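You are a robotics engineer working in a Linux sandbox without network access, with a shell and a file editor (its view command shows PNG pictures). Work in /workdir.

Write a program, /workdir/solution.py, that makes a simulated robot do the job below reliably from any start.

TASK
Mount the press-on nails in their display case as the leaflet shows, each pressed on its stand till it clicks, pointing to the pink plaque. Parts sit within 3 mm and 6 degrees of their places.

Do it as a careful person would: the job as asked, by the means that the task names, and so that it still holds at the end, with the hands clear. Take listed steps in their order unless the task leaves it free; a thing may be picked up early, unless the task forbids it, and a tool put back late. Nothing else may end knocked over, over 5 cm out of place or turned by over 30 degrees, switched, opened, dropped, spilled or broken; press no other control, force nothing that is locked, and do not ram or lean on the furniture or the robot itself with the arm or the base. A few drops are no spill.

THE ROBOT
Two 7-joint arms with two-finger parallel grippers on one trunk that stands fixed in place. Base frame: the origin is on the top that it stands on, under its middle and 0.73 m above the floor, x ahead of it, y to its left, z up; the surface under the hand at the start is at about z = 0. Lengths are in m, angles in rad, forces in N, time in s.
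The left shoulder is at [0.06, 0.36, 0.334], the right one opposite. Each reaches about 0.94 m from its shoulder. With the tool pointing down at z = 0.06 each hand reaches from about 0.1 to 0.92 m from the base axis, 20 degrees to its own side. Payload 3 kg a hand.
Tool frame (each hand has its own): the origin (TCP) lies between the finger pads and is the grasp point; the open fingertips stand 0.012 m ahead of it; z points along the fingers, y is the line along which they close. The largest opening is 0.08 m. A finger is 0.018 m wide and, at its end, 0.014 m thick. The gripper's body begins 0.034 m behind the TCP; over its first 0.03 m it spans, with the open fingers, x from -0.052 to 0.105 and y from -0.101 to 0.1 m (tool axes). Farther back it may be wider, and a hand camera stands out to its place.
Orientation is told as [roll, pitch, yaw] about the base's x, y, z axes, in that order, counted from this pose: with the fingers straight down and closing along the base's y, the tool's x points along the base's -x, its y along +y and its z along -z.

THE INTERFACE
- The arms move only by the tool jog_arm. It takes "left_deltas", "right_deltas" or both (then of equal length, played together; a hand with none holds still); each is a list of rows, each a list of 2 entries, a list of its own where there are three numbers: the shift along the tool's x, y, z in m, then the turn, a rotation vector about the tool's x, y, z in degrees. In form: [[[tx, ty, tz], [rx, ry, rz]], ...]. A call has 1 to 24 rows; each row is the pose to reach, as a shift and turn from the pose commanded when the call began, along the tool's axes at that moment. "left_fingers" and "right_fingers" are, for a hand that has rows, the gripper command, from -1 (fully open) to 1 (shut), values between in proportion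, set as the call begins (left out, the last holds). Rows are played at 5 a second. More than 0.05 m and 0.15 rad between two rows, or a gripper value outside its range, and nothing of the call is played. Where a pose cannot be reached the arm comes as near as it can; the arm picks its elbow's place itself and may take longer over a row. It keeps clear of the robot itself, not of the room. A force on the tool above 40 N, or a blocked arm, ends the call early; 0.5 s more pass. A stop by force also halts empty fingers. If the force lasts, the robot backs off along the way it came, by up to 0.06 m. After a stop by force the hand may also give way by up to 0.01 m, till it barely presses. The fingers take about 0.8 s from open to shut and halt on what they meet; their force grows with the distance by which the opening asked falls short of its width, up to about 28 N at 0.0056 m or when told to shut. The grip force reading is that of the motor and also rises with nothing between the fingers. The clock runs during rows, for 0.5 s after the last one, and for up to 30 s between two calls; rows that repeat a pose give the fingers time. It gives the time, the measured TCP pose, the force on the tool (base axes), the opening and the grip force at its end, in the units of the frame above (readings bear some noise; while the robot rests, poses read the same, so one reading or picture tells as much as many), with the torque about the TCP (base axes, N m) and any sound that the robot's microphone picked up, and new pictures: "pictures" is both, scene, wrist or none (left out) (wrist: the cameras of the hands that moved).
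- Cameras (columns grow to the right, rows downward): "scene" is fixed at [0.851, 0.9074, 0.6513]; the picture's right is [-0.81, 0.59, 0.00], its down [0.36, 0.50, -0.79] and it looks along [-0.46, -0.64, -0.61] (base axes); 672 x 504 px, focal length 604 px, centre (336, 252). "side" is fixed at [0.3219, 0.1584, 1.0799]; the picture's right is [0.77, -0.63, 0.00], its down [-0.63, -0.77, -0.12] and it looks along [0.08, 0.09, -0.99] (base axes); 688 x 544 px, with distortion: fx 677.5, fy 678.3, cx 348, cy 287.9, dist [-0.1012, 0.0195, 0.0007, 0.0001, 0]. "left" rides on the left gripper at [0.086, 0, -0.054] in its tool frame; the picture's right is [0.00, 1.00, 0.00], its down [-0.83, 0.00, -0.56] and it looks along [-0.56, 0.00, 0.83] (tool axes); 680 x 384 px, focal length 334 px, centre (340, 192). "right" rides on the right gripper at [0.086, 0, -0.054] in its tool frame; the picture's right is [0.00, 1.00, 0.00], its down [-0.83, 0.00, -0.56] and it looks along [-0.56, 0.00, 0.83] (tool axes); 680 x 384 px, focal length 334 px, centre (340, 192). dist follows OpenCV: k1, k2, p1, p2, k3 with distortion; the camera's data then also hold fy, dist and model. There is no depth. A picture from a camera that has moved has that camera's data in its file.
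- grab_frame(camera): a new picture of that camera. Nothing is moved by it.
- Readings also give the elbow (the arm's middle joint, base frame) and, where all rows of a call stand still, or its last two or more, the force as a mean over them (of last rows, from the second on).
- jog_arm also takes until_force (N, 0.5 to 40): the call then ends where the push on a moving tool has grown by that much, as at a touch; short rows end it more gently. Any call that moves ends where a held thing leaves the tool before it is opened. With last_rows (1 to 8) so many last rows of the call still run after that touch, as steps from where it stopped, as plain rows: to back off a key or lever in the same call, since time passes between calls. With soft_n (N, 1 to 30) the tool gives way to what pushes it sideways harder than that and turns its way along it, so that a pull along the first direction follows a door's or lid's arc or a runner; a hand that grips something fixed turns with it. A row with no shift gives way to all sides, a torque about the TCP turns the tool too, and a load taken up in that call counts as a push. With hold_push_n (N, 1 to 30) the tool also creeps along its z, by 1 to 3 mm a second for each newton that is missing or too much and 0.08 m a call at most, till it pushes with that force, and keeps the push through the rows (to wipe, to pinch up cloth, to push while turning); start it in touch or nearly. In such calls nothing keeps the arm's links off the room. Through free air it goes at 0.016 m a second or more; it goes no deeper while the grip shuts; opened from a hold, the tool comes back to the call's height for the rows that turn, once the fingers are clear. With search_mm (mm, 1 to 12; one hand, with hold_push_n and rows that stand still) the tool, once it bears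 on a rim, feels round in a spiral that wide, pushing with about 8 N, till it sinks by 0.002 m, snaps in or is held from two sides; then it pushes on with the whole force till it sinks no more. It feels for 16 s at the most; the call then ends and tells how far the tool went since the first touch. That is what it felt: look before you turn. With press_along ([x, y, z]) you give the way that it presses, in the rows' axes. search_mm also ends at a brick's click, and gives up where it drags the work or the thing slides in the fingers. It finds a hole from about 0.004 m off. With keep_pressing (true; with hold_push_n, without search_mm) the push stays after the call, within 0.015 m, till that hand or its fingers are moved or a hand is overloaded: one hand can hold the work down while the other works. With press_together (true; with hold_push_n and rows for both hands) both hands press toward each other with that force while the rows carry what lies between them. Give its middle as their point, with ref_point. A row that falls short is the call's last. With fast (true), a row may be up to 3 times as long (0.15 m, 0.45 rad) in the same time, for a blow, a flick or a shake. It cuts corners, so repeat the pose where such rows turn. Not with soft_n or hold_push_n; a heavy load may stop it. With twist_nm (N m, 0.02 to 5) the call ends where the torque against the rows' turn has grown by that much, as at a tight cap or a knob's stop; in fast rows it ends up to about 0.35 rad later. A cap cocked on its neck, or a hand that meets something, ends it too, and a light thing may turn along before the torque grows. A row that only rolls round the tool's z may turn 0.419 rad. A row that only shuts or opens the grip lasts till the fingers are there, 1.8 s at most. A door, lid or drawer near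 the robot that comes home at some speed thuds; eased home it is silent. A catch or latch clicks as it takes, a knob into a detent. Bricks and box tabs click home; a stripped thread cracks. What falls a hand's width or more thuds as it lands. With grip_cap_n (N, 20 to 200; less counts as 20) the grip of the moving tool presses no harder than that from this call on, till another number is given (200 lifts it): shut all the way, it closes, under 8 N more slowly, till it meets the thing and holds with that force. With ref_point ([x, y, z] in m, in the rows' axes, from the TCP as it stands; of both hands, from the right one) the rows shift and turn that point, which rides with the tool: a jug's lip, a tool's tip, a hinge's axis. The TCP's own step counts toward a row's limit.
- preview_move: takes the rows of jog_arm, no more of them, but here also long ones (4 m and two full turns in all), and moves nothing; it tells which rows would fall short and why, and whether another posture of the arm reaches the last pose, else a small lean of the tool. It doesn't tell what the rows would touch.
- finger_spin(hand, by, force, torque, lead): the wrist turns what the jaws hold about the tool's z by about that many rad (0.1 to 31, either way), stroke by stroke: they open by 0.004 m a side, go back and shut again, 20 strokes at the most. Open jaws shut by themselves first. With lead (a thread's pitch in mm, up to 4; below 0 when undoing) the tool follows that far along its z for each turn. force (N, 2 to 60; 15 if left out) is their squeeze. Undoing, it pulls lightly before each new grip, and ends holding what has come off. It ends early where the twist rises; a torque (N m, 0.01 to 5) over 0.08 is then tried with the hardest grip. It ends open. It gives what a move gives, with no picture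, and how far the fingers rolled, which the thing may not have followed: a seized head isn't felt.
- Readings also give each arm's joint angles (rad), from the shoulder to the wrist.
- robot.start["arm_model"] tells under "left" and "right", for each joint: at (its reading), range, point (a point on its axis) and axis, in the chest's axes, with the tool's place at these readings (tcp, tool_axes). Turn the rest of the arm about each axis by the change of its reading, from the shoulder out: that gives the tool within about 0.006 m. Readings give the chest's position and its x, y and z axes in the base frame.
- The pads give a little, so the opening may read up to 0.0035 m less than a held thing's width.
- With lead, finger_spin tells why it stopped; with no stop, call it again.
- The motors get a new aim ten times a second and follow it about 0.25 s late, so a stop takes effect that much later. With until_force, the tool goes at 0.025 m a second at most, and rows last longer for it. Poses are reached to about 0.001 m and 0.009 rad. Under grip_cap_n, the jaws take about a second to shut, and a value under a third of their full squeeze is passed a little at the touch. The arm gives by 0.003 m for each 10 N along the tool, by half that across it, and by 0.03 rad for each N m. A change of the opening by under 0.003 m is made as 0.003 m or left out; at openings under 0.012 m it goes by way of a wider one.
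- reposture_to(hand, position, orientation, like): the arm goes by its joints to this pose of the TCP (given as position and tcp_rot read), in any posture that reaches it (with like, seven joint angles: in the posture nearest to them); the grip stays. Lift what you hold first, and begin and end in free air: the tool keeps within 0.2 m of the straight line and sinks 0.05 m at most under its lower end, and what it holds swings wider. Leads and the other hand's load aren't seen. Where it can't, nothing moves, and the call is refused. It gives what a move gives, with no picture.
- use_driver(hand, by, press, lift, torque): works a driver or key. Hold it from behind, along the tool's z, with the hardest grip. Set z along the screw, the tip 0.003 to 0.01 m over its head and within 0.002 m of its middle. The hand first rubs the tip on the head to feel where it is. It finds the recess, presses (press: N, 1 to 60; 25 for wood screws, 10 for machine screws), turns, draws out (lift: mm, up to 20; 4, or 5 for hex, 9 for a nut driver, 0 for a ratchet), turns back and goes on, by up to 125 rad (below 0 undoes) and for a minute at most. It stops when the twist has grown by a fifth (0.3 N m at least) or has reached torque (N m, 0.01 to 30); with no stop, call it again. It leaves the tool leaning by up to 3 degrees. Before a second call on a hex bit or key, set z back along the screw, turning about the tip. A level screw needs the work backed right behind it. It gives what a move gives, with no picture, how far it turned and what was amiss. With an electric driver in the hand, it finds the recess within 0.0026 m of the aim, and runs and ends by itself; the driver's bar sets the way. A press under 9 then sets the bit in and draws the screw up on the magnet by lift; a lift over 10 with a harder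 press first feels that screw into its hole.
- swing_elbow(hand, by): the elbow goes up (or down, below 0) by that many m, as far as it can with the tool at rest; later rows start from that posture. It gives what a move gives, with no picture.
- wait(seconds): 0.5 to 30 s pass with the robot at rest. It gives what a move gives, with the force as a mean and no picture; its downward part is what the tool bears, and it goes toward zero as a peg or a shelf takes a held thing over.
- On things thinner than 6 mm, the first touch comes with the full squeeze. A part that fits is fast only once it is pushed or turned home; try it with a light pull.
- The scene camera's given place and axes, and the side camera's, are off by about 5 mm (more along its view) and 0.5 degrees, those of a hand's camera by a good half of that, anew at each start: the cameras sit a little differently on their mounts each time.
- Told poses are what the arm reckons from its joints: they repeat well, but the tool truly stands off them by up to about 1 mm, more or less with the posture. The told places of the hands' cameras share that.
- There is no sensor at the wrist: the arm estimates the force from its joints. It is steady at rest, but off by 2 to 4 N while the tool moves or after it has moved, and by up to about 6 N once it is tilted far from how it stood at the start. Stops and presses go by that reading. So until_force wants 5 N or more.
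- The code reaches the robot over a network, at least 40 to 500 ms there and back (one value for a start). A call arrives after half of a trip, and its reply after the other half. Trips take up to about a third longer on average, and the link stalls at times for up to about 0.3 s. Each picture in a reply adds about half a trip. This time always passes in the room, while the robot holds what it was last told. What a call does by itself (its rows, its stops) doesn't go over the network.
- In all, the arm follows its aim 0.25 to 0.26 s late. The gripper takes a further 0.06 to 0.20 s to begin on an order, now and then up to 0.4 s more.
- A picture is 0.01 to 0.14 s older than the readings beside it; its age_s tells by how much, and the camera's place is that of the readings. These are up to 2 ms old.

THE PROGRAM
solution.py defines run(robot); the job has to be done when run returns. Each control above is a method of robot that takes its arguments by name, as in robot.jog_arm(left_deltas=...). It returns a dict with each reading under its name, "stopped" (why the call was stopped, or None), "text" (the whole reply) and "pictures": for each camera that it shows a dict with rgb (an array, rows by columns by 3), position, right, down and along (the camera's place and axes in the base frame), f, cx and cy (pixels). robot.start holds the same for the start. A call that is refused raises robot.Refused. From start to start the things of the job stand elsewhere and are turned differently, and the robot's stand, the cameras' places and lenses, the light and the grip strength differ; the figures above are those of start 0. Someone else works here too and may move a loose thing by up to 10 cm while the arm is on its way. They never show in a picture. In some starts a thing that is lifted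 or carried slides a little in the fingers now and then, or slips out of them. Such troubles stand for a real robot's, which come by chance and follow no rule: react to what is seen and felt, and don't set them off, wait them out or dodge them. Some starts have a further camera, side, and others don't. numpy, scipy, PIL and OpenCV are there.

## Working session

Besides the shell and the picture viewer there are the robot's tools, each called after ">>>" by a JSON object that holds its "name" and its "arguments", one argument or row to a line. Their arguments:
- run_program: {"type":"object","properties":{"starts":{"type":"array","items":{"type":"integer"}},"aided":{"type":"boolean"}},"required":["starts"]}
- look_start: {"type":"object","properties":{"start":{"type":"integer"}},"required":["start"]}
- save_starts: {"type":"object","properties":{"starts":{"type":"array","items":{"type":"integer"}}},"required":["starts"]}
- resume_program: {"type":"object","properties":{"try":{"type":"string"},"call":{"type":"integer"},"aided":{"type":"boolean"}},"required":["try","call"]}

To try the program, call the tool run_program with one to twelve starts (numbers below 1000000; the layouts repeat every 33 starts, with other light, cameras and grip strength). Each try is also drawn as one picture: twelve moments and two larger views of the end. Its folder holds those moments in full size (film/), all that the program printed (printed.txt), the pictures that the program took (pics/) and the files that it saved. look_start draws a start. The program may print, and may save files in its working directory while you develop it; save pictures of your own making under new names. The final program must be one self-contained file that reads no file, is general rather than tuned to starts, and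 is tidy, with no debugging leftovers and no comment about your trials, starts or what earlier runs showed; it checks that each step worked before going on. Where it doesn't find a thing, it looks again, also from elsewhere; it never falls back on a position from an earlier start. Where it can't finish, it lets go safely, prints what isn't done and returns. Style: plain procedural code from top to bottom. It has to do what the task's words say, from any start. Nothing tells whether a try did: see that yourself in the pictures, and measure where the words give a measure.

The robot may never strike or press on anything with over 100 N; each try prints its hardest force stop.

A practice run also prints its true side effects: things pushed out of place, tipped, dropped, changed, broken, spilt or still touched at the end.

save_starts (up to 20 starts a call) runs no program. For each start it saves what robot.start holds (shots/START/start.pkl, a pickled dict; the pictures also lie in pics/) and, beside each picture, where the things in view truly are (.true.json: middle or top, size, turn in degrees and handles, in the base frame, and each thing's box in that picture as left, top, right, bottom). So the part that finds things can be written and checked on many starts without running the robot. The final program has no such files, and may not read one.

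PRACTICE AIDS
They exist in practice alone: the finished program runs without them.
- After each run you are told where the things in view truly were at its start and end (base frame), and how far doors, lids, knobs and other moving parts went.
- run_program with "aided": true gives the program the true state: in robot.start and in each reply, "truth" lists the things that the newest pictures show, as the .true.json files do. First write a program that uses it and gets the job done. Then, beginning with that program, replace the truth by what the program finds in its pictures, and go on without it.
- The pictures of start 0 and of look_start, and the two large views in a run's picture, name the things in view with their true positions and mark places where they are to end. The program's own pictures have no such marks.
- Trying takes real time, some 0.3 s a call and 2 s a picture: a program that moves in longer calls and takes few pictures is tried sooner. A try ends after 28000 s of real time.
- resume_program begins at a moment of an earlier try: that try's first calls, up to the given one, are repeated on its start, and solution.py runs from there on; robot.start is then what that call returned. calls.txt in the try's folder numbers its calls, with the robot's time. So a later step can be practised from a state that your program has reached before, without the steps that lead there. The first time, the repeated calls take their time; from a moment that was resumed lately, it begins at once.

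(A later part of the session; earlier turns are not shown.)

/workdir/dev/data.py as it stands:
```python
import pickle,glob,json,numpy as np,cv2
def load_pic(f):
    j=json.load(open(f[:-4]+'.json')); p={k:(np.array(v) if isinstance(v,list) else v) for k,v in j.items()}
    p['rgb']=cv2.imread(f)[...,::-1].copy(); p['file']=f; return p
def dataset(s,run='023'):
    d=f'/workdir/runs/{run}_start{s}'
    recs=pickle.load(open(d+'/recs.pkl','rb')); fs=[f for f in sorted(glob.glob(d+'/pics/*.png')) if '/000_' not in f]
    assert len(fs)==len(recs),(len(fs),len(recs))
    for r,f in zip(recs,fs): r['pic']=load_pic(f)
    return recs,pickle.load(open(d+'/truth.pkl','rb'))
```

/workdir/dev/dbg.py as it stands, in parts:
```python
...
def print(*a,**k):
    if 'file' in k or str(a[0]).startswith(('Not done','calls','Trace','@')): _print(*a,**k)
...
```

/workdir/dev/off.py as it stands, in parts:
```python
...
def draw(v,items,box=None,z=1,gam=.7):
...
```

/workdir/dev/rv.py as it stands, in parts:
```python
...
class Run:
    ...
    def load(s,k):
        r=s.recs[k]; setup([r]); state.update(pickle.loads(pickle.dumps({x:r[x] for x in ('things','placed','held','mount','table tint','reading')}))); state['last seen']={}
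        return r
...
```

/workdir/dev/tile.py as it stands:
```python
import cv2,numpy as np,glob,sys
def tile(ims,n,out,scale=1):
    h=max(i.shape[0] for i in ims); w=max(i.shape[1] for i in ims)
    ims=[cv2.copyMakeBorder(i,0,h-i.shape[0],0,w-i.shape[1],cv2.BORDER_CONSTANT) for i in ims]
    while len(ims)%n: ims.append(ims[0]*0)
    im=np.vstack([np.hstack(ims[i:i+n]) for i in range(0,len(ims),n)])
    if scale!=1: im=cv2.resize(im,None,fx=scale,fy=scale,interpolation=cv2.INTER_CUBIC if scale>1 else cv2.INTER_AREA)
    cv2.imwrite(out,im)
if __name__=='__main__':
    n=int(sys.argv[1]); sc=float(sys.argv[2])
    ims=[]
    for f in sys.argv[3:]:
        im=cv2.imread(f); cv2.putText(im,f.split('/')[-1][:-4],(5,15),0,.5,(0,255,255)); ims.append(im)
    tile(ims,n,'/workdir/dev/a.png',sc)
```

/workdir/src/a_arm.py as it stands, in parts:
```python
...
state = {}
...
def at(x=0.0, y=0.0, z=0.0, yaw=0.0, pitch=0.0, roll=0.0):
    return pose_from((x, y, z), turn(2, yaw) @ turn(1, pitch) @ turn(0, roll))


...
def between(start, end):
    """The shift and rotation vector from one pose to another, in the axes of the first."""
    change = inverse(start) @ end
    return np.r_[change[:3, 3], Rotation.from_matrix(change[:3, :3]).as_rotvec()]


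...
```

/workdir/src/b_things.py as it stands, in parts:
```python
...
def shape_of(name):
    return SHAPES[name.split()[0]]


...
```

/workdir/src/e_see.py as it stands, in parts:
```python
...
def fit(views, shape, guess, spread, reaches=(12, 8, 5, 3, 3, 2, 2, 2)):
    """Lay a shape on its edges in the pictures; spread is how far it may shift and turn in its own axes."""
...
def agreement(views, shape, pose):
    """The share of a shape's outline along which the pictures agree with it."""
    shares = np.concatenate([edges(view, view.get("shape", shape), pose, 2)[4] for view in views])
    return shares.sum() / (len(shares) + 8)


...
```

```bash
cd /workdir && cat src/g_job.py; cat dev/dbg.py
```

```text
# ---------------------------------------------------------------- handling things

def grip(plan):
    """Close the fingers on a thing as planned; tells whether it lay where the plan has it."""
    name, hand, hold, things = plan["name"], plan["hand"], plan["hold"], state["things"]
    log("plan", name, hand, "cost %.1f" % plan["cost"], "lean %.2f" % math.asin((plan["pose"] @ hold)[2, 0]))
    things[name] = plan["pose"]
    learn_camera(hand)
    travel(hand, plan["joints"])
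    set_fingers(hand, plan["opening"])
    views = [look(hand)]
    tool = confirm(name, views) @ hold
    if difference(tool, plan["pose"] @ hold) > 0.015:
        return False
    move(hand, at(z=0.06) @ tool, at(z=0.035 if name in (*STANDS, "cover") else 0.02) @ tool)
    pose = confirm(name, views + [look(hand)])
    if difference(pose @ hold, tool) > 0.008:
        return False
    tool = pose @ hold
    if name in NAILS and not is_on_rib(pose):
        move(hand, at(z=0.008) @ tool, step=0.005)
        if not touch_down(hand, 0.013):
            raise Trouble(f"there is nothing under the {name}")
    else:
        move(hand, at(z=0.015) @ tool, tool, step=0.005, until_force=12)
        if name in NAILS:
            home_in(hand, tool, 0.0008, 0.00025)
    log("before grip", between(tool_of(hand), tool))
    set_fingers(hand, 0)
    log("after grip", between(tool_of(hand), tool), width_of(hand))
    if not -0.0045 < width_of(hand) - width_across(name) < 0.002:
        set_fingers(hand, plan["opening"])
        forget(name)
        raise Trouble(f"the fingers didn't get the {name}")
    return True


def pick(plan):
    """Take a thing up; tells whether it is in the hand."""
    name, hand, things = plan["name"], plan["hand"], state["things"]
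    if not grip(plan):
        return False
    if name in NAILS and is_on_rib(things[name]):
        rib = inverse(things["rack"]) @ things[name]
        state["free ribs"].append(rib)
        state["rib way"] = rib[:3, 1]
    hold = inverse(things[name]) @ tool_of(hand)
    hold = hold @ at(y=inverse(hold)[1, 3])
    state["held"] = {"hand": hand, "name": name, "opening": plan["opening"], "hold": hold, "as taken": hold, "misses": 0}
    aim = state["aim"][hand]
    move(hand, at(z=0.012) @ aim, step=0.004)
    jog(hand, HOVER @ aim)
    return True


def carry(goals):
    """Bring the held thing above the handiest of some goals, and give that goal."""
    held = state["held"]
    planes = obstacles(held["name"], goals[0], state["things"])
    cost, joints, goal = cheapest(held["hand"], goals, held["hold"], planes, held["opening"] - 0.002)
    log("carry cost %.1f" % cost)
    if joints is None:
        held["misses"] += 2
        raise Trouble(f"the place for the {held['name']} is out of reach")
    travel(held["hand"], joints)
    return goal


def let_go(hand):
    state["held"] = None
    set_fingers(hand, min(width_of(hand) + 0.008, 0.08))
    move(hand, at(z=0.02) @ state["aim"][hand], step=0.005)
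    jog(hand, at(z=0.07) @ state["aim"][hand])


def table_goals(name, posture=None, turns=12):
    """Poses in which a thing can be left on the table."""
    posture = at(z=0.003 * (name in NAILS)) if posture is None else posture
    return [goal for spot in free_spots(name, 0.14 if name == "cover" else 0.07) for goal in turned(spot @ posture, turns)]


def set_down(goals):
    """Leave the held thing on the table, and look at it anew."""
    hand, name = state["held"]["hand"], state["held"]["name"]
    goal = carry(goals)
    tool = goal @ state["held"]["hold"]
    move(hand, at(z=0.02) @ tool, until_force=12)
    touch_down(hand, 0.024 if is_upright(goal) else 0.02)
    state["things"][name] = goal
    state["held"] = None
    forget(name)
    let_go(hand)


def set_upright(name):
    """Turn a fallen stand or nail so far that it tips onto its foot or its rim when let go."""
    if name in STANDS:
        postures = [at(z=0.0055, pitch=0.42)]
    else:
        postures = [at(z=0.053, roll=way * 1.22) for way in (1, -1)]
    goals = [goal for posture in postures for goal in table_goals(name, posture)]
    plan = plan_transfer(name, goals, state["things"])
    if plan["cost"] > 9 and make_way(name, goals, plan["cost"]):
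        return
    if pick(plan):
        state["held"]["misses"] = 2
        set_down(goals)


def slide(plan):
    """Slide the base or the rack over the table."""
    name, hand = plan["name"], plan["hand"]
    if grip(plan):
        change = plan["goal"] @ inverse(state["things"][name])
        before = tool_of(hand)
        aim = change @ state["aim"][hand]
        aim = pose_from((*aim[:2, 3], before[2, 3]), turn(2, yaw_of(change)) @ state["aim"][hand][:3, :3])
        jog(hand, aim, step=0.006, until_force=15)
        state["things"].update(moved_to(name, tool_of(hand) @ inverse(before) @ state["things"][name]))
        let_go(hand)


def make_way(name, goals, cost):
    """Move the cover, the rack or the thing itself, if that makes its way to the goals easier; tells whether it did."""
    things, best, limit = state["things"], None, min(cost, 30)
    changes = [(name, table_goals(name, turns=1 if name in STANDS else 6))] if is_upright(things[name]) else []
    if name != "cover" and plan_transfer(name, goals, without(things, "cover"), limit - 1)["cost"] < limit:
        changes.insert(0, ("cover", table_goals("cover")))
    if name in NAILS and is_on_rib(things[name]) and state["free ribs"]:
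        changes.insert(0, ("rack", small_shifts("rack")))
    for mover, poses in changes:
        handling, weight = 3 if mover in NAILS else 1, 1 if mover == name else 1 / 3
        for pose in poses:
            after = plan_transfer(name, goals, moved_to(mover, pose), limit - handling)["cost"] + handling
            if after < limit:
                plan = plan_transfer(mover, alike(mover, pose), things, (limit - after) / weight)
                if plan["cost"] < np.inf:
                    best, limit = plan, after + weight * plan["cost"]
    log("make way", name, "%.1f -> %.1f" % (cost, limit), best and best["name"])
    if best is None:
        if cost == np.inf:
            raise Trouble(f"the {name} is out of reach")
        return False
    if best["name"] == "rack":
        slide(best)
    elif pick(best):
        set_down(alike(best["name"], best["goal"]))
    return True


def arrange_base():
    """Slide the empty base a little if that makes its holes much easier to reach."""
    def toil(base, limit):
        things = {**without(state["things"], "cover", *STANDS), "base": base}
        things.update({name: base @ seat(index) for index, name in enumerate(STANDS)})
        total = 0
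        for name in ("red", "green", "blue", "purple", "white"):
            goal = base @ place_of(name)
            planes = obstacles(name, goal, things)
            place_only = min(extra + reach(hand, goal @ hold, planes, opening - 0.002)[0]
                             for extra, hold, opening in holds(name, goal, planes) for hand in SIDE)
            total += min(plan_transfer(name, [goal], things, 7)["cost"], 7 + min(place_only, 20))
            if total > limit:
                break
        return total

    things = state["things"]
    best, limit = None, toil(things["base"], np.inf) - 5
    log("base awkwardness %.1f" % (limit + 5))
    for pose in small_shifts("base") if limit > 12 else []:
        after = toil(pose, limit)
        if after < limit:
            plan = plan_transfer("base", [pose], things, 3 * (limit - after))
            if plan["cost"] < np.inf:
                best, limit = plan, after + plan["cost"] / 3
    log("base then %.1f" % limit, best is not None)
    if best:
        slide(best)
    state["base arranged"] = not best or difference(things["base"], best["goal"]) < 0.01


# ---------------------------------------------------------------- the job

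def line_up(name, place):
    """Bring the held part just above its place; gives the place and the tool's pose for it."""
    held, things = state["held"], state["things"]
    hand = held["hand"]
    goal = carry(alike(name, things["base"] @ place))
    place, planned = inverse(things["base"]) @ goal, goal @ held["hold"]
    views = [look(hand)]
    check_hold(views[0])
    tool = confirm("base", views) @ place @ held["hold"]
    if difference(tool, planned) > 0.02:
        raise Trouble("the base or the hold isn't as planned")
    move(hand, at(z=0.07) @ tool, at(z=0.058 if name == "cover" else 0.025) @ tool, until_force=12)
    views.append(look(hand))
    check_hold(views[1])
    tool = confirm("base", views) @ place @ held["hold"]
    if name == "cover":
        move(hand, at(z=0.055) @ tool, at(z=0.016) @ tool, step=0.005, until_force=8)
    move(hand, at(z=0.017) @ tool, at(z=0.0105) @ tool, step=0.004, until_force=8)
    home_in(hand, at(z=0.0105) @ tool, 0.0004, 0.0004)
    return place, tool


def sink_in(hand, tool):
    """Lower a stand into its hole or the cover over the insert; where it lands on the edge, try a little aside."""
    above = state["aim"][hand]
    for way in (None, 0, 3, 1.5, 4.5, 0.75, 3.75, 2.25, 5.25):
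        if way is not None:
            aside = at(0.0011 * math.cos(way * math.pi / 3), 0.0011 * math.sin(way * math.pi / 3)) @ above
            move(hand, above, at(z=0.003) @ aside, aside, step=0.003)
        touch_down(hand, 0.0145, 5)
        log("lowered", way, between(tool_of(hand), tool))
        if tool_of(hand)[2, 3] < tool[2, 3] + 0.0032:
            return
    state["held"]["misses"] += 1
    raise Trouble(f"the {state['held']['name']} doesn't go in")


def press_on(hand, tool):
    """Press the held nail onto its stand, harder and harder, till it clicks; the arm's sideways give is made up for."""
    touch_down(hand, 0.016, 5)
    touching = aim = state["aim"][hand]
    while not state["clicked"] and state["reading"][hand + "_wrist_force"][2] < 31 and aim[2, 3] > touching[2, 3] - 0.025:
        aim = at(*0.5 * (tool - tool_of(hand))[:2, 3], -0.0022) @ aim
        jog(hand, aim)
        log("press", between(tool_of(hand), tool), state["reading"][hand + "_wrist_force"], state["clicked"])
    jog(hand, pose_from(tool_of(hand)[:3, 3], touching[:3, :3]))
    if not state["clicked"]:
        state["held"]["misses"] += 2
        raise Trouble(f"the {state['held']['name']} nail didn't click")


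def install(name, place):
    """Put the held part in its place."""
    hand = state["held"]["hand"]
    place, tool = line_up(name, place)
    state["clicked"] = False
    if name in NAILS:
        press_on(hand, tool)
    else:
        sink_in(hand, tool)
    state["placed"][name] = place
    let_go(hand)
    note("base", state["things"]["base"])
    views = [look(hand)]
    confirm("base", views)
    check_placed(name, views)
    state["inspected"] &= name != NAILS[-1]


def steps_left():
    """The leaflet's steps that aren't done: what each is called, the parts that would do, and their place."""
    loose = [name for name in STANDS if name not in state["placed"]]
    return ([(f"stand in hole {index + 1}", loose, seat(index)) for index in range(5) if stand_in(index) is None]
            + [(name + " nail" * (name in NAILS), [name], place_of(name))
               for name in (*NAILS, "cover") if name not in state["placed"]])


def work_on(names, place):
    """Do the next thing that brings one of these parts to a place in the base."""
    things, held = state["things"], state["held"]
    goals = alike(names[0], things["base"] @ place)
    if held:
        if held["name"] in names and held["misses"] < 2:
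            install(held["name"], place)
        else:
            set_down(table_goals(held["name"]))
        return
    fallen = [name for name in names if not is_upright(things[name])]
    if fallen:
        set_upright(fallen[0])
        return
    plan = {"cost": np.inf}
    for name in sorted(names, key=lambda name: apart(things[name], goals[0])):
        plan = min(plan, plan_transfer(name, goals, things, plan["cost"] - 0.5), key=lambda option: option["cost"])
    if plan["cost"] > 5 and make_way(plan.get("name", names[0]), goals, plan["cost"]):
        return
    pick(plan)


def back_off():
    """Bring the hands up into free air."""
    for hand in SIDE:
        rise(hand, 0.16 if is_held("cover") else 0.12)


def begin(robot):
    """The hands start over the work, so the wall is on the side away from them."""
    side = 1 if robot.start["left_position"][1] + robot.start["right_position"][1] > 0 else -1
    state.update({"robot": robot, "reading": dict(robot.start), "near": "left" if side > 0 else "right",
                  "along": np.array([1, side, 0]) / math.sqrt(2), "inward": np.array([1, -side, 0]) / math.sqrt(2),
                  "things": {}, "last seen": {}, "home": {}, "placed": {}, "held": None, "clicked": False,
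                  "free ribs": [], "base arranged": False, "inspected": True, "failed": [], "rng": np.random.default_rng(0),
                  "mount": {hand: CAMERA for hand in SIDE}, "calibrated": set(),
                  "table tint": {hand: np.float32([0.22, 0.03, 4.8]) for hand in SIDE}})
    state["aim"] = {hand: tool_of(hand) for hand in SIDE}


def finish():
    """Leave the hands empty and clear of everything."""
    try:
        back_off()
        if state["held"]:
            set_down(table_goals(state["held"]["name"]))
    except Trouble as trouble:
        print(trouble)
    if state["held"]:
        hand = state["held"]["hand"]
        state["held"] = None
        while tool_of(hand)[2, 3] > 0.02 and not jog(hand, at(z=-0.03) @ state["aim"][hand], step=0.002, until_force=6)["stopped"]:
            pass
        set_fingers(hand, min(width_of(hand) + 0.008, 0.08))
    for hand in SIDE:
        rise(hand, 0.2)


def run(robot):
    begin(robot)
    for hand in SIDE:
        rise(hand, 0.34)
    effort = {}
    while steps_left():
        step, names, place = steps_left()[0]
        effort[step] = effort.get(step, 0) + 1
        if effort[step] > 30:
            break
        try:
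            back_off()
            find_missing()
            if not state["base arranged"]:
                arrange_base()
            elif state["placed"] and not state["inspected"] and not state["held"]:
                inspect_base()
            else:
                work_on(names, place)
        except Trouble as trouble:
            print(f"{step}: {trouble}")
            log("TROUBLE", step, trouble)
            effort[step] += 9 if str(trouble).startswith("can't find") else 1
    finish()
    if steps_left():
        print("Not done: " + ", ".join(step for step, _, _ in steps_left()))


# ---- development only
import pickle, time, traceback
TRUE={'nail display base':'base','clear cover':'cover','leaflet':'leaflet','nail drying block':'rack'}
def short(t): return TRUE.get(t['name']) or (t['name'].split()[0] if 'tip' in t['name'] else 'stand' if t['name']=='nail stand' else t['name'])
class Logged:
    def __init__(s,r): s.r=r; s.start=r.start; s.Refused=r.Refused; s.n=0; s.pic=0; s.f=open('log.txt','w'); s.truth=r.start.get('truth') or []; s.views=[]
    def __getattr__(s,name):
        def f(**kw):
            s.n+=1
            a={k:((len(v),np.round(v[-1],4).tolist()) if k.endswith('deltas') else np.round(v,3).tolist() if isinstance(v,(list,float)) else v) for k,v in kw.items() if k not in('hand','orientation')}
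            try: r=getattr(s.r,name)(**kw)
            except s.Refused as e:
                print(s.n,name,a,'REFUSED',e,file=s.f,flush=True); raise
            h='left' if 'left' in str(kw) else 'right'
            extra=[l for l in r['text'].split('\n') if not l.startswith(('left_','left e','left j','right_','right e','right j','chest','time','stops so'))]
            if name=='grab_frame':
                s.pic+=1; print(s.n,'picture',s.pic,h,file=s.f,flush=True)
                if 'truth' in r: s.truth=r['truth']+[t for t in s.truth if t['name'] not in [u['name'] for u in r['truth']]]
                s.views.append(dict(n=s.n,hand=h,reading={k:v for k,v in state['reading'].items() if k not in('pictures','text','truth')},truth=r.get('truth'),**{k:pickle.loads(pickle.dumps(state[k])) for k in state if k not in ('robot','reading','rng')}))
                pickle.dump(s.views,open('views.pkl','wb'))
            else: print(s.n,name,h[0],a,'->',r.get('time'),r.get(h+'_position'),r.get(h+'_tcp_rot'),'F',r.get(h+'_wrist_force'),'w',r.get(h+'_width'),r.get(h+'_joint angles'),[e[:200] for e in extra],file=s.f,flush=True)
            return r
        return f
def fmt(a): return '[%.1f %.1f %.1f mm %.1f %.1f %.1f deg]'%(*a[:3]*1000,*np.degrees(a[3:])) if isinstance(a,np.ndarray) and a.shape==(6,) else np.round(a,4) if isinstance(a,(float,np.ndarray)) else a
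def log(*a,error=None):
    a=[fmt(x) for x in a]
    if error and getattr(state['robot'],'truth',None):
        name,pose=error; pts=placed(pose,points_of(name)); c=pose[:3,3] if name in NAILS else placed(pose,(points_of(name).min(0)+points_of(name).max(0))/2)
        ts=[t for t in state['robot'].truth if short(t)==name.split()[0]]
        if ts:
            t=min(ts,key=lambda t:np.linalg.norm(c-t['centre'])); d=1000*(c-t['centre'])
            a.append('| err %.1f %.1f %.1f yaw %.0f tilt %.0f true tilt %s'%(*d,0 if name in STANDS else math.degrees(wrap(yaw_of(pose)-math.radians(t['yaw']))),math.degrees(math.acos(min(pose[2,2],1))),t.get('tilt')))
    print('#',*a,file=state['robot'].f,flush=True)
_run=run
import builtins; _print=builtins.print
def print(*a,**k):
    if 'file' in k or str(a[0]).startswith(('Not done','calls','Trace','@')): _print(*a,**k)
def run(robot):
    t=time.time(); c=time.process_time(); r=Logged(robot)
    try: _run(r)
    except Exception: print(traceback.format_exc()[-700:]); print(traceback.format_exc(),file=r.f,flush=True)
    print('calls',r.n,'pics',r.pic,'real %.0f cpu %.0f'%(time.time()-t,time.process_time()-c))
```

```bash
cd /workdir && ls | head -30; ls dev | head -80; cat dev/rv.py; cat dev/lg.sh; cat dev/pv.py
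```

```text
dev
old
pics
runs
shots
solution.py
src
start0
a.png
b.png
build.py
col.py
data.py
dbg.py
exp2.py
exp_flip.py
exp_gap.py
exp_ins.py
exp_nail.py
exp_ref.py
exp_resume.py
exp_skip.py
exp_survey.py
fake.py
g1.py
g2.py
g3.py
g4.py
g5.py
g6.py
g7.py
g8.py
g9.py
k1.py
k2.py
k3.py
k4.py
k5.py
k6.py
k7.py
kin.py
lay.png
lay.py
leafs.py
lg.sh
lib0.py
lib1.py
m0.png
m12.png
m18.png
m24.png
m30.png
m6.png
mont.py
mont2.py
off.py
ortho.py
ov.py
pa.py
plot.py
pole.py
probe.py
pv.py
rv.py
s0.png
s12.png
s24.png
sf.py
summ.py
summ.txt
t1.py
t2.py
t3.py
t4.py
t5.py
t6.py
t6b.py
t7.py
tile.py
tri.py
u1.py
u2.py
u3.py
u4.py
u5.py
zoom.py
zz.py
# replay of logged views
from off import *
import os
def log(*a,**k): pass
class Run:
    def __init__(s,name):
        s.d='/workdir/runs/'+name; s.recs=pickle.load(open(s.d+'/views.pkl','rb'))
        s.files=[f for f in sorted(glob.glob(s.d+'/pics/*.png')) if '/000_' not in f]; s.log=open(s.d+'/log.txt').read().split('\n')
        s.after={}; k=None
        for l in s.log:
            m=re.match(r'\d+ picture (\d+)',l)
            if m: k=int(m[1])-1; s.after[k]=[]
            elif l.startswith('#') and k is not None: s.after[k].append(l[2:])
    def load(s,k):
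        r=s.recs[k]; setup([r]); state.update(pickle.loads(pickle.dumps({x:r[x] for x in ('things','placed','held','mount','table tint','reading')}))); state['last seen']={}
        return r
    def view(s,k):
        r=s.load(k); v=make_view(load_pic(s.files[k]),r['hand']); v['hand']=r['hand']; v['truth']=r['truth']; return v
    def where(s,pat): return [k for k,a in s.after.items() if any(re.search(pat,l) for l in a)]
def runs(pat): return [Run(os.path.basename(d)) for d in sorted(glob.glob('/workdir/runs/'+pat)) if os.path.exists(d+'/views.pkl')]
def short(t): return TRUE.get(t['name']) or (t['name'].split()[0] if 'tip' in t['name'] else 'stand' if t['name']=='nail stand' else t['name'])
def truth_of(v,name,pose):
    c=pose[:3,3] if name in NAILS else placed(pose,(points_of(name).min(0)+points_of(name).max(0))/2)
    ts=[t for t in v['truth'] or [] if short(t)==name.split()[0]]
    if not ts: return None,None
    t=min(ts,key=lambda t:np.linalg.norm(c-t['centre'])); return t,1000*(c-t['centre'])
def in_tool(v,e):
    t=v['tool']; x=t[:2,0]/np.linalg.norm(t[:2,0]); return np.array([e[:2]@x,e[:2]@t[:2,1],e[2]])
#!/bin/bash
# lg.sh run pattern before after [max] : compact log excerpt
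grep -E -B${3:-0} -A${4:-0} -m${5:-99} "$2" runs/$1/log.txt | sed -E "s/'(left|right)_//g; s/jog_arm/jog/; s/reposture_to/rep/; s/; the commanded pose is now the measured one//; s/, /,/g; s/'like': \[[^]]*\]//; s/ w ([0-9.]+) \[[^]]*\]/ w \1/; s/'deltas': //; s/deltas': //" | cut -c1-${W:-260}
# pv.py run k... : crops around the hand of logged pictures (k = picture number as in the log)
from rv import *
r=Run(sys.argv[1]); ims=[]; Z=float(os.environ.get('Z',1.5)); B=[int(x) for x in os.environ.get('B','190,110,300,240').split(',')]
for k in map(int,sys.argv[2:]):
    v=r.view(k-1); th=state['things']; items=[(looks_of(n),th[n]) for n in th if n in os.environ.get('N','').split(',')]
    ims.append(draw(v,items,B,Z))
    if os.environ.get('T'): ims.append(cv2.resize(tint_pic(v)[B[1]:B[1]+B[3],B[0]:B[0]+B[2]],None,fx=Z,fy=Z))
n=int(os.environ.get('C',3)); ims+=[0*ims[0]]*(-len(ims)%n)
cv2.imwrite('/tmp/v.png',np.vstack([np.hstack(ims[i:i+n]) for i in range(0,len(ims),n)]))
```

View /workdir/start0/pics/000_scene.png

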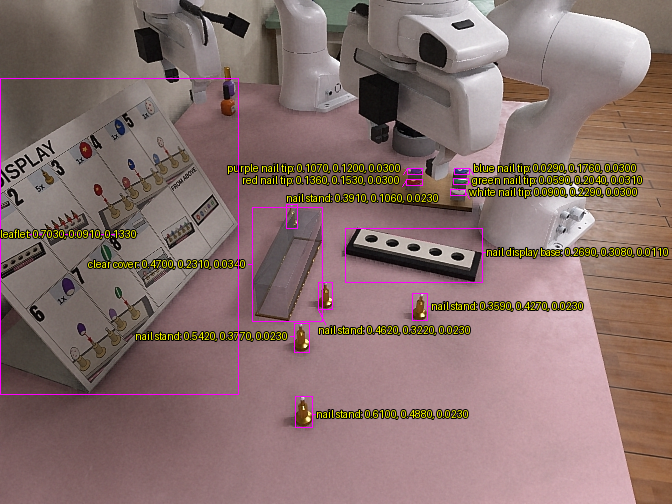

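```bash
cd /workdir && for r in runs/033_start*; do echo == $r; awk '/^# plan/{p=$3; if($3=="stand")p=""; l=$NF} /^# after grip/{if(p!="")printf "\n%s lean %s w %s |", p,l,$NF} /^# in hand (red|blue|white|purple|green)/{printf " %s/%s z%s %s%s;",$6,$7,$11,"tilt",$NF} /TROUBLE/{if(p!="")printf " T:%s",substr($0,length($0)-18)}' $r/log.txt | head -9 | cut -c1-200; echo; done | head -120
```

```text
== runs/033_start0

base lean -0.00 w 0.07 |
red lean 0.30 w 0.0156 | 0.83/0.84 z0.6 tilt2; 0.70/0.70 z0.6 tilt2;
blue lean -0.00 w 0.0126 | 0.44/0.01 z-0.2 tilt2; 0.43/0.10 z-0.0 tilt2; T:short: out of reach
rack lean -0.00 w 0.0037 |
white lean -0.00 w 0.0136 | 0.59/0.09 z0.0 tilt1; 0.68/0.09 z0.2 tilt0;
purple lean -0.15 w 0.0126 | 0.28/0.20 z-0.2 tilt2; 0.15/0.00 z-0.2 tilt2;
green lean -0.00 w 0.0116 | 0.63/0.01 z0.1 tilt3; 0.61/0.00 z0.1 tilt3;
cover lean -0.00 w 0.0541 |

== runs/033_start1

cover lean -0.00 w 0.054 |
red lean -0.00 w 0.0157 | 0.65/0.66 z0.2 tilt1; 0.69/0.70 z0.2 tilt1;
blue lean -0.00 w 0.0126 | 0.61/0.28 z0.3 tilt1; 0.56/0.27 z0.2 tilt2;
white lean -0.00 w 0.0134 | 0.51/0.10 z-0.5 tilt1; 0.61/0.12 z-0.3 tilt1;
purple lean -0.00 w 0.0126 | 0.39/0.32 z-0.1 tilt2; 0.40/0.43 z-0.3 tilt2;
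green lean -0.00 w 0.0118 | 0.65/0.12 z0.8 tilt3; 0.59/0.09 z0.9 tilt4; T: isn't in its place T: isn't where it was T:ite is out of reach T:ite is out of reach T:ite is out of reach T:ite is out of re

== runs/033_start10

red lean 0.15 w 0.0152 | 0.81/0.84 z-0.3 tilt2; 0.78/0.84 z-0.3 tilt2;
blue lean 0.15 w 0.0123 | 0.75/0.00 z-0.1 tilt1; 0.75/0.01 z-0.1 tilt1;
white lean -0.00 w 0.0132 | 0.47/0.12 z-0.5 tilt3; 0.51/0.09 z-0.6 tilt3;
purple lean -0.00 w 0.0121 | 0.39/0.00 z-0.2 tilt1; 0.40/0.00 z-0.1 tilt1;
green lean -0.00 w 0.0112 | 0.66/0.14 z-0.1 tilt1; 0.67/0.51 z0.2 tilt1; T: isn't in its place T:ite is out of reach T:ite is out of reach T:ite is out of reach T:ite is out of reach T:ite is out of r

== runs/033_start12

red lean -0.00 w 0.0153 | 0.72/0.10 z0.6 tilt1; 0.59/0.06 z0.6 tilt2;
blue lean 0.15 w 0.0126 | 0.74/0.03 z0.8 tilt2; 0.71/0.05 z0.8 tilt2;
rack lean -0.00 w 0.0037 |
white lean -0.00 w 0.0133 | 0.52/0.12 z0.4 tilt6; 0.64/0.12 z0.1 tilt6; T:e nail didn't click
white lean -0.00 w 0.0133 | 0.70/0.10 z0.1 tilt0; 0.71/0.11 z0.1 tilt0;
purple lean -0.00 w 0.0124 | 0.68/0.00 z0.4 tilt2; 0.65/0.00 z0.4 tilt2;
green lean -0.00 w 0.0116 | 0.68/0.05 z0.5 tilt2; 0.68/0.07 z0.5 tilt2;
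cover lean 0.25 w 0.0541 |

== runs/033_start2

red lean -0.00 w 0.0156 | 0.59/0.06 z0.3 tilt1; 0.59/0.06 z0.2 tilt1;
blue lean 0.30 w 0.0125 | 0.57/0.54 z0.2 tilt2; T:short: out of reach 0.57/0.54 z0.2 tilt2; T:short: out of reach 0.56/0.53 z0.1 tilt2; T:short: out of reach 0.56/0.54 z0.1 tilt2; T:short: out of reac

== runs/033_start3

base lean 0.25 w 0.0699 |
red lean 0.45 w 0.0159 | 0.43/0.45 z-2.9 tilt18; 0.41/0.45 z-4.0 tilt19; T:d nail didn't click T: isn't in its place
red lean 0.45 w 0.0155 | 0.88/0.88 z-0.3 tilt0; T: out of the fingers T:red is out of reach T:red is out of reach T:red is out of reach T:red is out of reach T:red is out of reach T:red is out of reac

== runs/033_start4

base lean 0.25 w 0.0699 |
red lean -0.15 w 0.0153 | 0.34/0.20 z-0.3 tilt17; 0.41/0.15 z0.2 tilt17; T:d nail didn't click T: isn't in its place
red lean -0.15 w 0.0154 | 0.55/0.04 z0.2 tilt2; T: out of the fingers T:red is out of reach T:red is out of reach T:red is out of reach T:red is out of reach T:red is out of reach T:red is out of reac

== runs/033_start5

base lean 0.25 w 0.0699 |

== runs/033_start6

red lean -0.00 w 0.0156 | 0.66/0.02 z0.7 tilt1; 0.67/0.67 z0.7 tilt1;
blue lean -0.00 w 0.0124 | 0.56/0.03 z0.4 tilt1; 0.56/0.02 z0.4 tilt1;
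white lean -0.00 w 0.0136 | 0.49/0.11 z-0.1 tilt0; 0.51/0.14 z0.2 tilt1;
rack lean -0.00 w 0.0036 |
purple lean -0.00 w 0.0124 | 0.50/0.02 z1.3 tilt4; 0.50/0.00 z1.4 tilt4;
green lean 0.15 w 0.0116 | 0.71/0.69 z0.5 tilt1; T:short: out of reach 0.74/0.73 z0.5 tilt1; T:short: out of reach 0.72/0.68 z0.4 tilt1; T:short: out of reach 0.73/0.70 z0.4 tilt1; T:short: out of rea

== runs/033_start7

== runs/033_start8

cover lean -0.00 w 0.054 |

== runs/033_start9

red lean 0.45 w 0.0158 | 0.68/0.72 z-0.4 tilt3; 0.68/0.73 z-0.6 tilt3;
blue lean 0.45 w 0.0129 | 0.51/0.51 z1.0 tilt4; 0.42/0.50 z-1.9 tilt4;
white lean 0.30 w 0.0139 | 0.29/0.40 z-2.8 tilt20; 0.36/0.29 z-2.2 tilt20; T:e nail didn't click T:ong as the tool got T:ong as the tool got T:ong as the tool got T:ong as the tool got T:ong as the to
```

```bash
cd /workdir && cat dev/g8.py dev/g9.py; ls -la /tmp/inhand.pkl; cat dev/off.py | head -60
```

```text
from rv import *
S=[]
for r in runs('03[03]*')+runs('029*'):
    ks=r.where('in hand (red|blue|white|purple|green)'); cnt={}
    for k in ks:
        rec=r.recs[k]; n=rec['held']['name']; cnt[n]=cnt.get(n,0)+1
        if cnt[n]>4 or 'as taken' not in rec['held']: continue
        v=r.view(k); h=state['held']; guess=v['tool']@inverse(h['as taken']); t,e=truth_of(v,n,guess)
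        if t is None: continue
        x0,y0=250,204; c=dict(v,rgb=v['rgb'][y0:,x0:430].copy(),open=v['open'][y0:,x0:430].copy(),centre=v['centre']-(x0,y0),tints={q:v['tints'][q][y0:,x0:430].copy() for q in ('pale',n) if q in v['tints']},truth=None)
        S.append(dict(run=r.d[14:],k=k+1,name=n,view=c,guess=guess,true=t,err=e))
pickle.dump(S,open('/tmp/inhand.pkl','wb')); print(len(S))
from rv import *
S=pickle.load(open('/tmp/inhand.pkl','rb')); state.update(placed={})
rows=[]
for s in S:
    v,n,g=s['view'],s['name'],s['guess']; sh=shape_of(n)
    fits=[fit([v],sh,at(z=-z)@g@at(pitch=p),[.0005,.0015,.002,.05,.15,.05],(10,6,4,3,2,2,2)) for z in (0,.004) for p in (0,.3,-.3)]
    ag=[agreement([v],sh,f) for f in fits]; b=int(np.argmax(ag)); d=between(g,fits[b])
    rows.append((s['true'].get('tilt') or 0,math.degrees(d[4]),math.degrees(d[3]),d[1]*1000,d[2]*1000,ag[b],s['run'],s['k'],n))
print(len(rows))
for r in sorted(rows,key=lambda r:-max(r[0],abs(r[1])))[:34]: print('true %d roll %.1f pitch %.1f y %.1f z %.1f ag %.2f'%r[:6],*r[6:])
-rw-r--r-- 1 agent agent 92656308 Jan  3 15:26 /tmp/inhand.pkl
# offline harness: program pieces + dataset views
import sys,glob,pickle,re,ast,time; sys.path.insert(0,'/workdir/dev')
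for f in sorted(glob.glob('/workdir/src/*.py')): exec(compile(open(f).read(),f,'exec'))
def log(*a,**k): pass
from data import *
from tile import tile
np.set_printoptions(suppress=True,linewidth=200,precision=2)
TRUE={'nail display base':'base','clear cover':'cover','leaflet':'leaflet','nail drying block':'rack'}
def true_things(T):
    out={}; k=0
    for t in T:
        n=TRUE.get(t['name']) or (t['name'].split()[0] if 'tip' in t['name'] else None)
        if t['name']=='nail stand': n='stand %d'%k; k+=1
        if n: out[n]=at(*t['centre'][:2],t['centre'][2] if n in NAILS else t['foot_top_z'][0],math.radians(t['yaw']))
    return out
REST={True:[-1.3,-.1,0,2.3,0,.95,-.8],False:[.15,-.95,0,2.85,0,1.25,-.6]}
def setup(recs):
    near=recs[0]['near']; side=SIDE[near]
    state.update(near=near,along=np.array([1,side,0])/2**.5,inward=np.array([1,-side,0])/2**.5,mount={h:CAMERA for h in SIDE},things={},placed={},held=None,failed=[],home={}); state.update({'last seen':{},'free ribs':[],'clicked':False,'base arranged':False,'rng':np.random.default_rng(0)})
    state['table tint']={h:np.float32([.22,.03,4.8]) for h in SIDE}
def view_of(r):
    h=r['hand']; tool=pose_from(*r['pose']) if isinstance(r['pose'],tuple) else r['pose']
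    state['reading']={h+'_position':tool[:3,3],h+'_tcp_rot':Rotation.from_matrix((tool@DOWNWARD)[:3,:3]).as_euler('xyz'),h+'_width':r['width'],OTHER[h]+'_joint angles':REST[OTHER[h]==state['near']]}
    v=make_view(r['pic'],h); v['tag']=r['tag']; v['hand']=h; return v
COL=dict(table=(200,170,255),white=(255,255,255),dark=(40,40,40),plaque=(255,0,255),cover=(150,150,100),gold=(0,200,255),wood=(20,70,140),red=(0,0,255),blue=(255,0,0),green=(0,160,0),purple=(160,0,130))
def tint_pic(v): return (sum(v['tints'][k][...,None]*np.float32(c) for k,c in COL.items())*(.5+.5*v['open'][...,None])).astype('uint8')
def draw(v,items,box=None,z=1,gam=.7):
    im=(255*(v['rgb'][...,::-1]/255)**gam).astype('uint8')
    if box is None: box=(0,0,680,384)
    x0,y0,w,h=[int(b) for b in box]; im=cv2.copyMakeBorder(im,200,200,200,200,0)[y0+200:y0+200+h,x0+200:x0+200+w]
    im=cv2.resize(im,None,fx=z,fy=z,interpolation=cv2.INTER_CUBIC)
    for shape,pose,*c in items:
        own,_,_=outline(v,shape,pose)
        for p in project(v,placed(pose,own)): cv2.circle(im,tuple(np.int32(((p-(x0,y0)+.5)*z-.5)*16)),int(8*z**.5),c[0] if c else (0,255,0),-1,cv2.LINE_AA,4)
    return im
def around(v,pose,w,h=None):
    h=h or w; c=project(v,pose[:3,3]).clip((-100+w/2,-100+h/2),(780-w/2,484-h/2)); return (c[0]-w/2,c[1]-h/2,w,h)
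def prepared(s,keep=lambda r:True,run='023'):
    recs,T=dataset(s,run); setup(recs)
    for h in SIDE:
        rs=[r for r in recs if r['hand']==h]
        use=[r for r in rs if r['width']>.07][:2]+[r for r in rs if r['tag'].startswith('hover') and r['width']<.05][-3:]
        if use: calibrate(h,[view_of(r) for r in use])
    return [view_of(r) for r in recs if keep(r)],true_things(T)
def slim(v,*t): return dict(v,tints={k:v['tints'][k] for k in t})
def report(groups):
    E=[]
    for G in groups:
        d=G['pose'][:3,3]-G['true'][:3,3]; tool=G['views'][0]['tool']; f=-tool[:2,1]; y=tool[:2,1]/np.linalg.norm(tool[:2,1]); x=np.array([-y[1],y[0]])
        E.append([1000*d[:2]@x,1000*d[:2]@y,1000*d[2],math.degrees(wrap(yaw_of(G['pose'])-yaw_of(G['true']))),G['ag']])
    E=np.array(E); print('toward camera, lateral, z, yaw, ag: mean',E.mean(0),'sd',E.std(0),'max',np.abs(E).max(0),'min ag %.2f'%E[:,4].min()); return E
```

```bash
cd /workdir/dev && cat > h1.py <<'E'
from rv import *
S=pickle.load(open('/tmp/inhand.pkl','rb')); state.update(placed={})
S.sort(key=lambda s:-(s['true'].get('tilt') or 0))
pick=S[:8]+S[20::10][:10]
ims=[]
for s in pick:
    v=s['view']; im=(255*(v['rgb'][...,::-1]/255)**.7).astype('uint8')[20:150,30:150]
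    im=cv2.resize(im,None,fx=2,fy=2,interpolation=cv2.INTER_CUBIC)
    cv2.putText(im,'%s %s'%(s['true'].get('tilt'),s['run'][-7:]),(2,14),0,.5,(0,255,255),1); ims.append(im)
cv2.imwrite('/tmp/v.png',np.vstack([np.hstack(ims[i:i+6]) for i in range(0,18,6)]))
E
python3 h1.py
```

```text
(no output)
```

View /tmp/v.png

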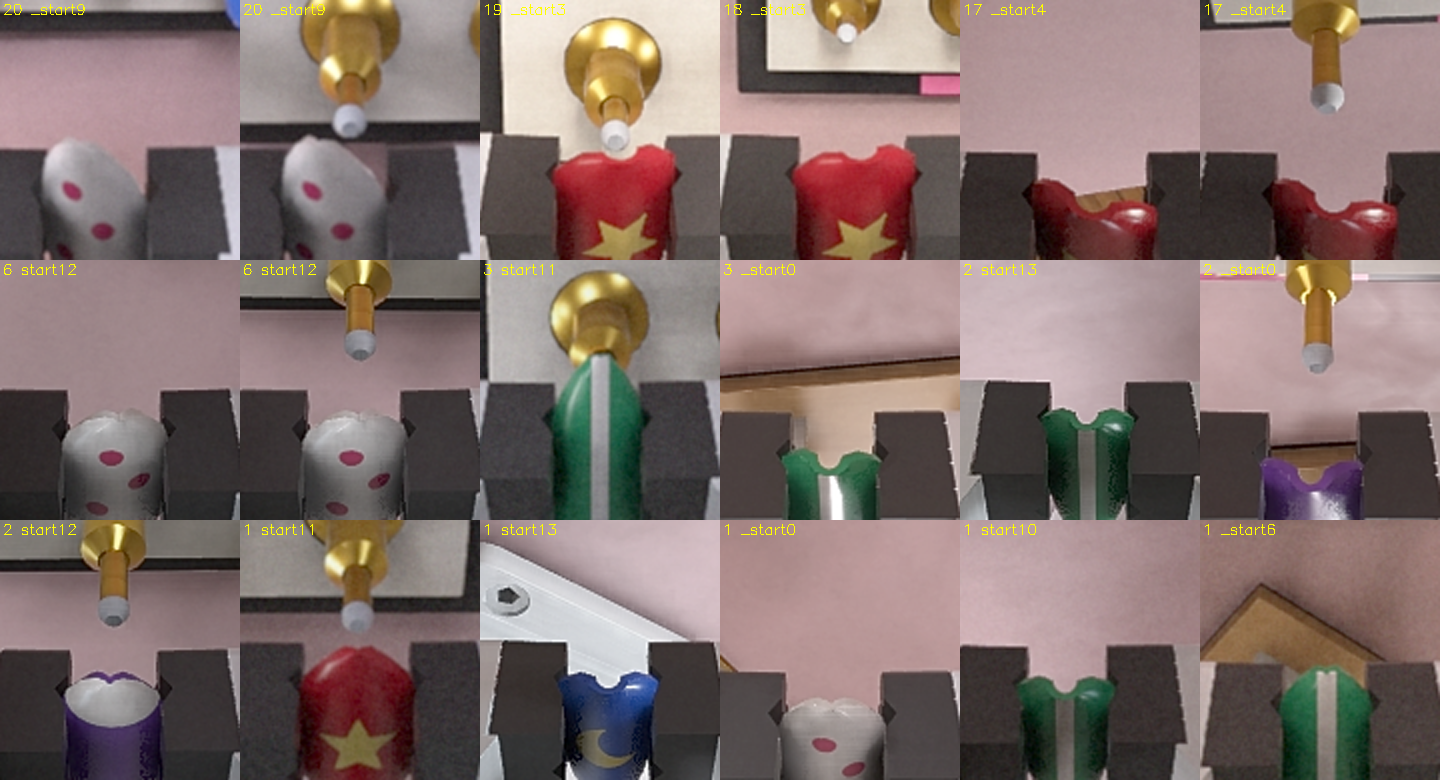

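```bash
cd /workdir/dev && cat > h2.py <<'E'
from rv import *
S=pickle.load(open('/tmp/inhand.pkl','rb')); state.update(placed={})
S.sort(key=lambda s:-(s['true'].get('tilt') or 0))
ims=[]
for s in [S[0],S[2],S[4]]:
    v,n,g=s['view'],s['name'],s['guess']; sh=shape_of(n)
    print(s['true'],s['err'])
    for p in (None,0,.3,-.3):
        f=g if p is None else fit([v],sh,at(z=-.002)@g@at(pitch=p),[.0005,.0015,.002,.05,.15,.05],(10,6,4,3,2,2,2))
        im=draw(v,[(sh,f)],(30,20,120,130),3)
        d=between(g,f); cv2.putText(im,'%s ag%.2f roll %.0f yaw %.0f'%(p,agreement([v],sh,f),math.degrees(d[4]),math.degrees(d[5])),(2,14),0,.5,(0,255,255),1); ims.append(im)
cv2.imwrite('/tmp/v.png',np.vstack([np.hstack(ims[i:i+4]) for i in range(0,12,4)]))
E
python3 h2.py | cut -c1-400
```

```text
{'name': 'white nail tip', 'centre': [0.326, -0.251, 0.147], 'size': [0.016, 0.028, 0.006], 'yaw': -45.0, 'tilt': 20, 'foot_top_z': [0.139, 0.154]} [-0.18  0.22 -0.4 ]
{'name': 'red nail tip', 'centre': [0.263, 0.375, 0.085], 'size': [0.018, 0.028, 0.006], 'yaw': 65.0, 'tilt': 19, 'foot_top_z': [0.076, 0.093]} [ 0.49 -1.1   0.86]
{'name': 'red nail tip', 'centre': [0.338, 0.392, 0.147], 'size': [0.018, 0.028, 0.006], 'yaw': -153.0, 'tilt': 17, 'foot_top_z': [0.141, 0.154]} [-0.06 -0.01  0.67]
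```

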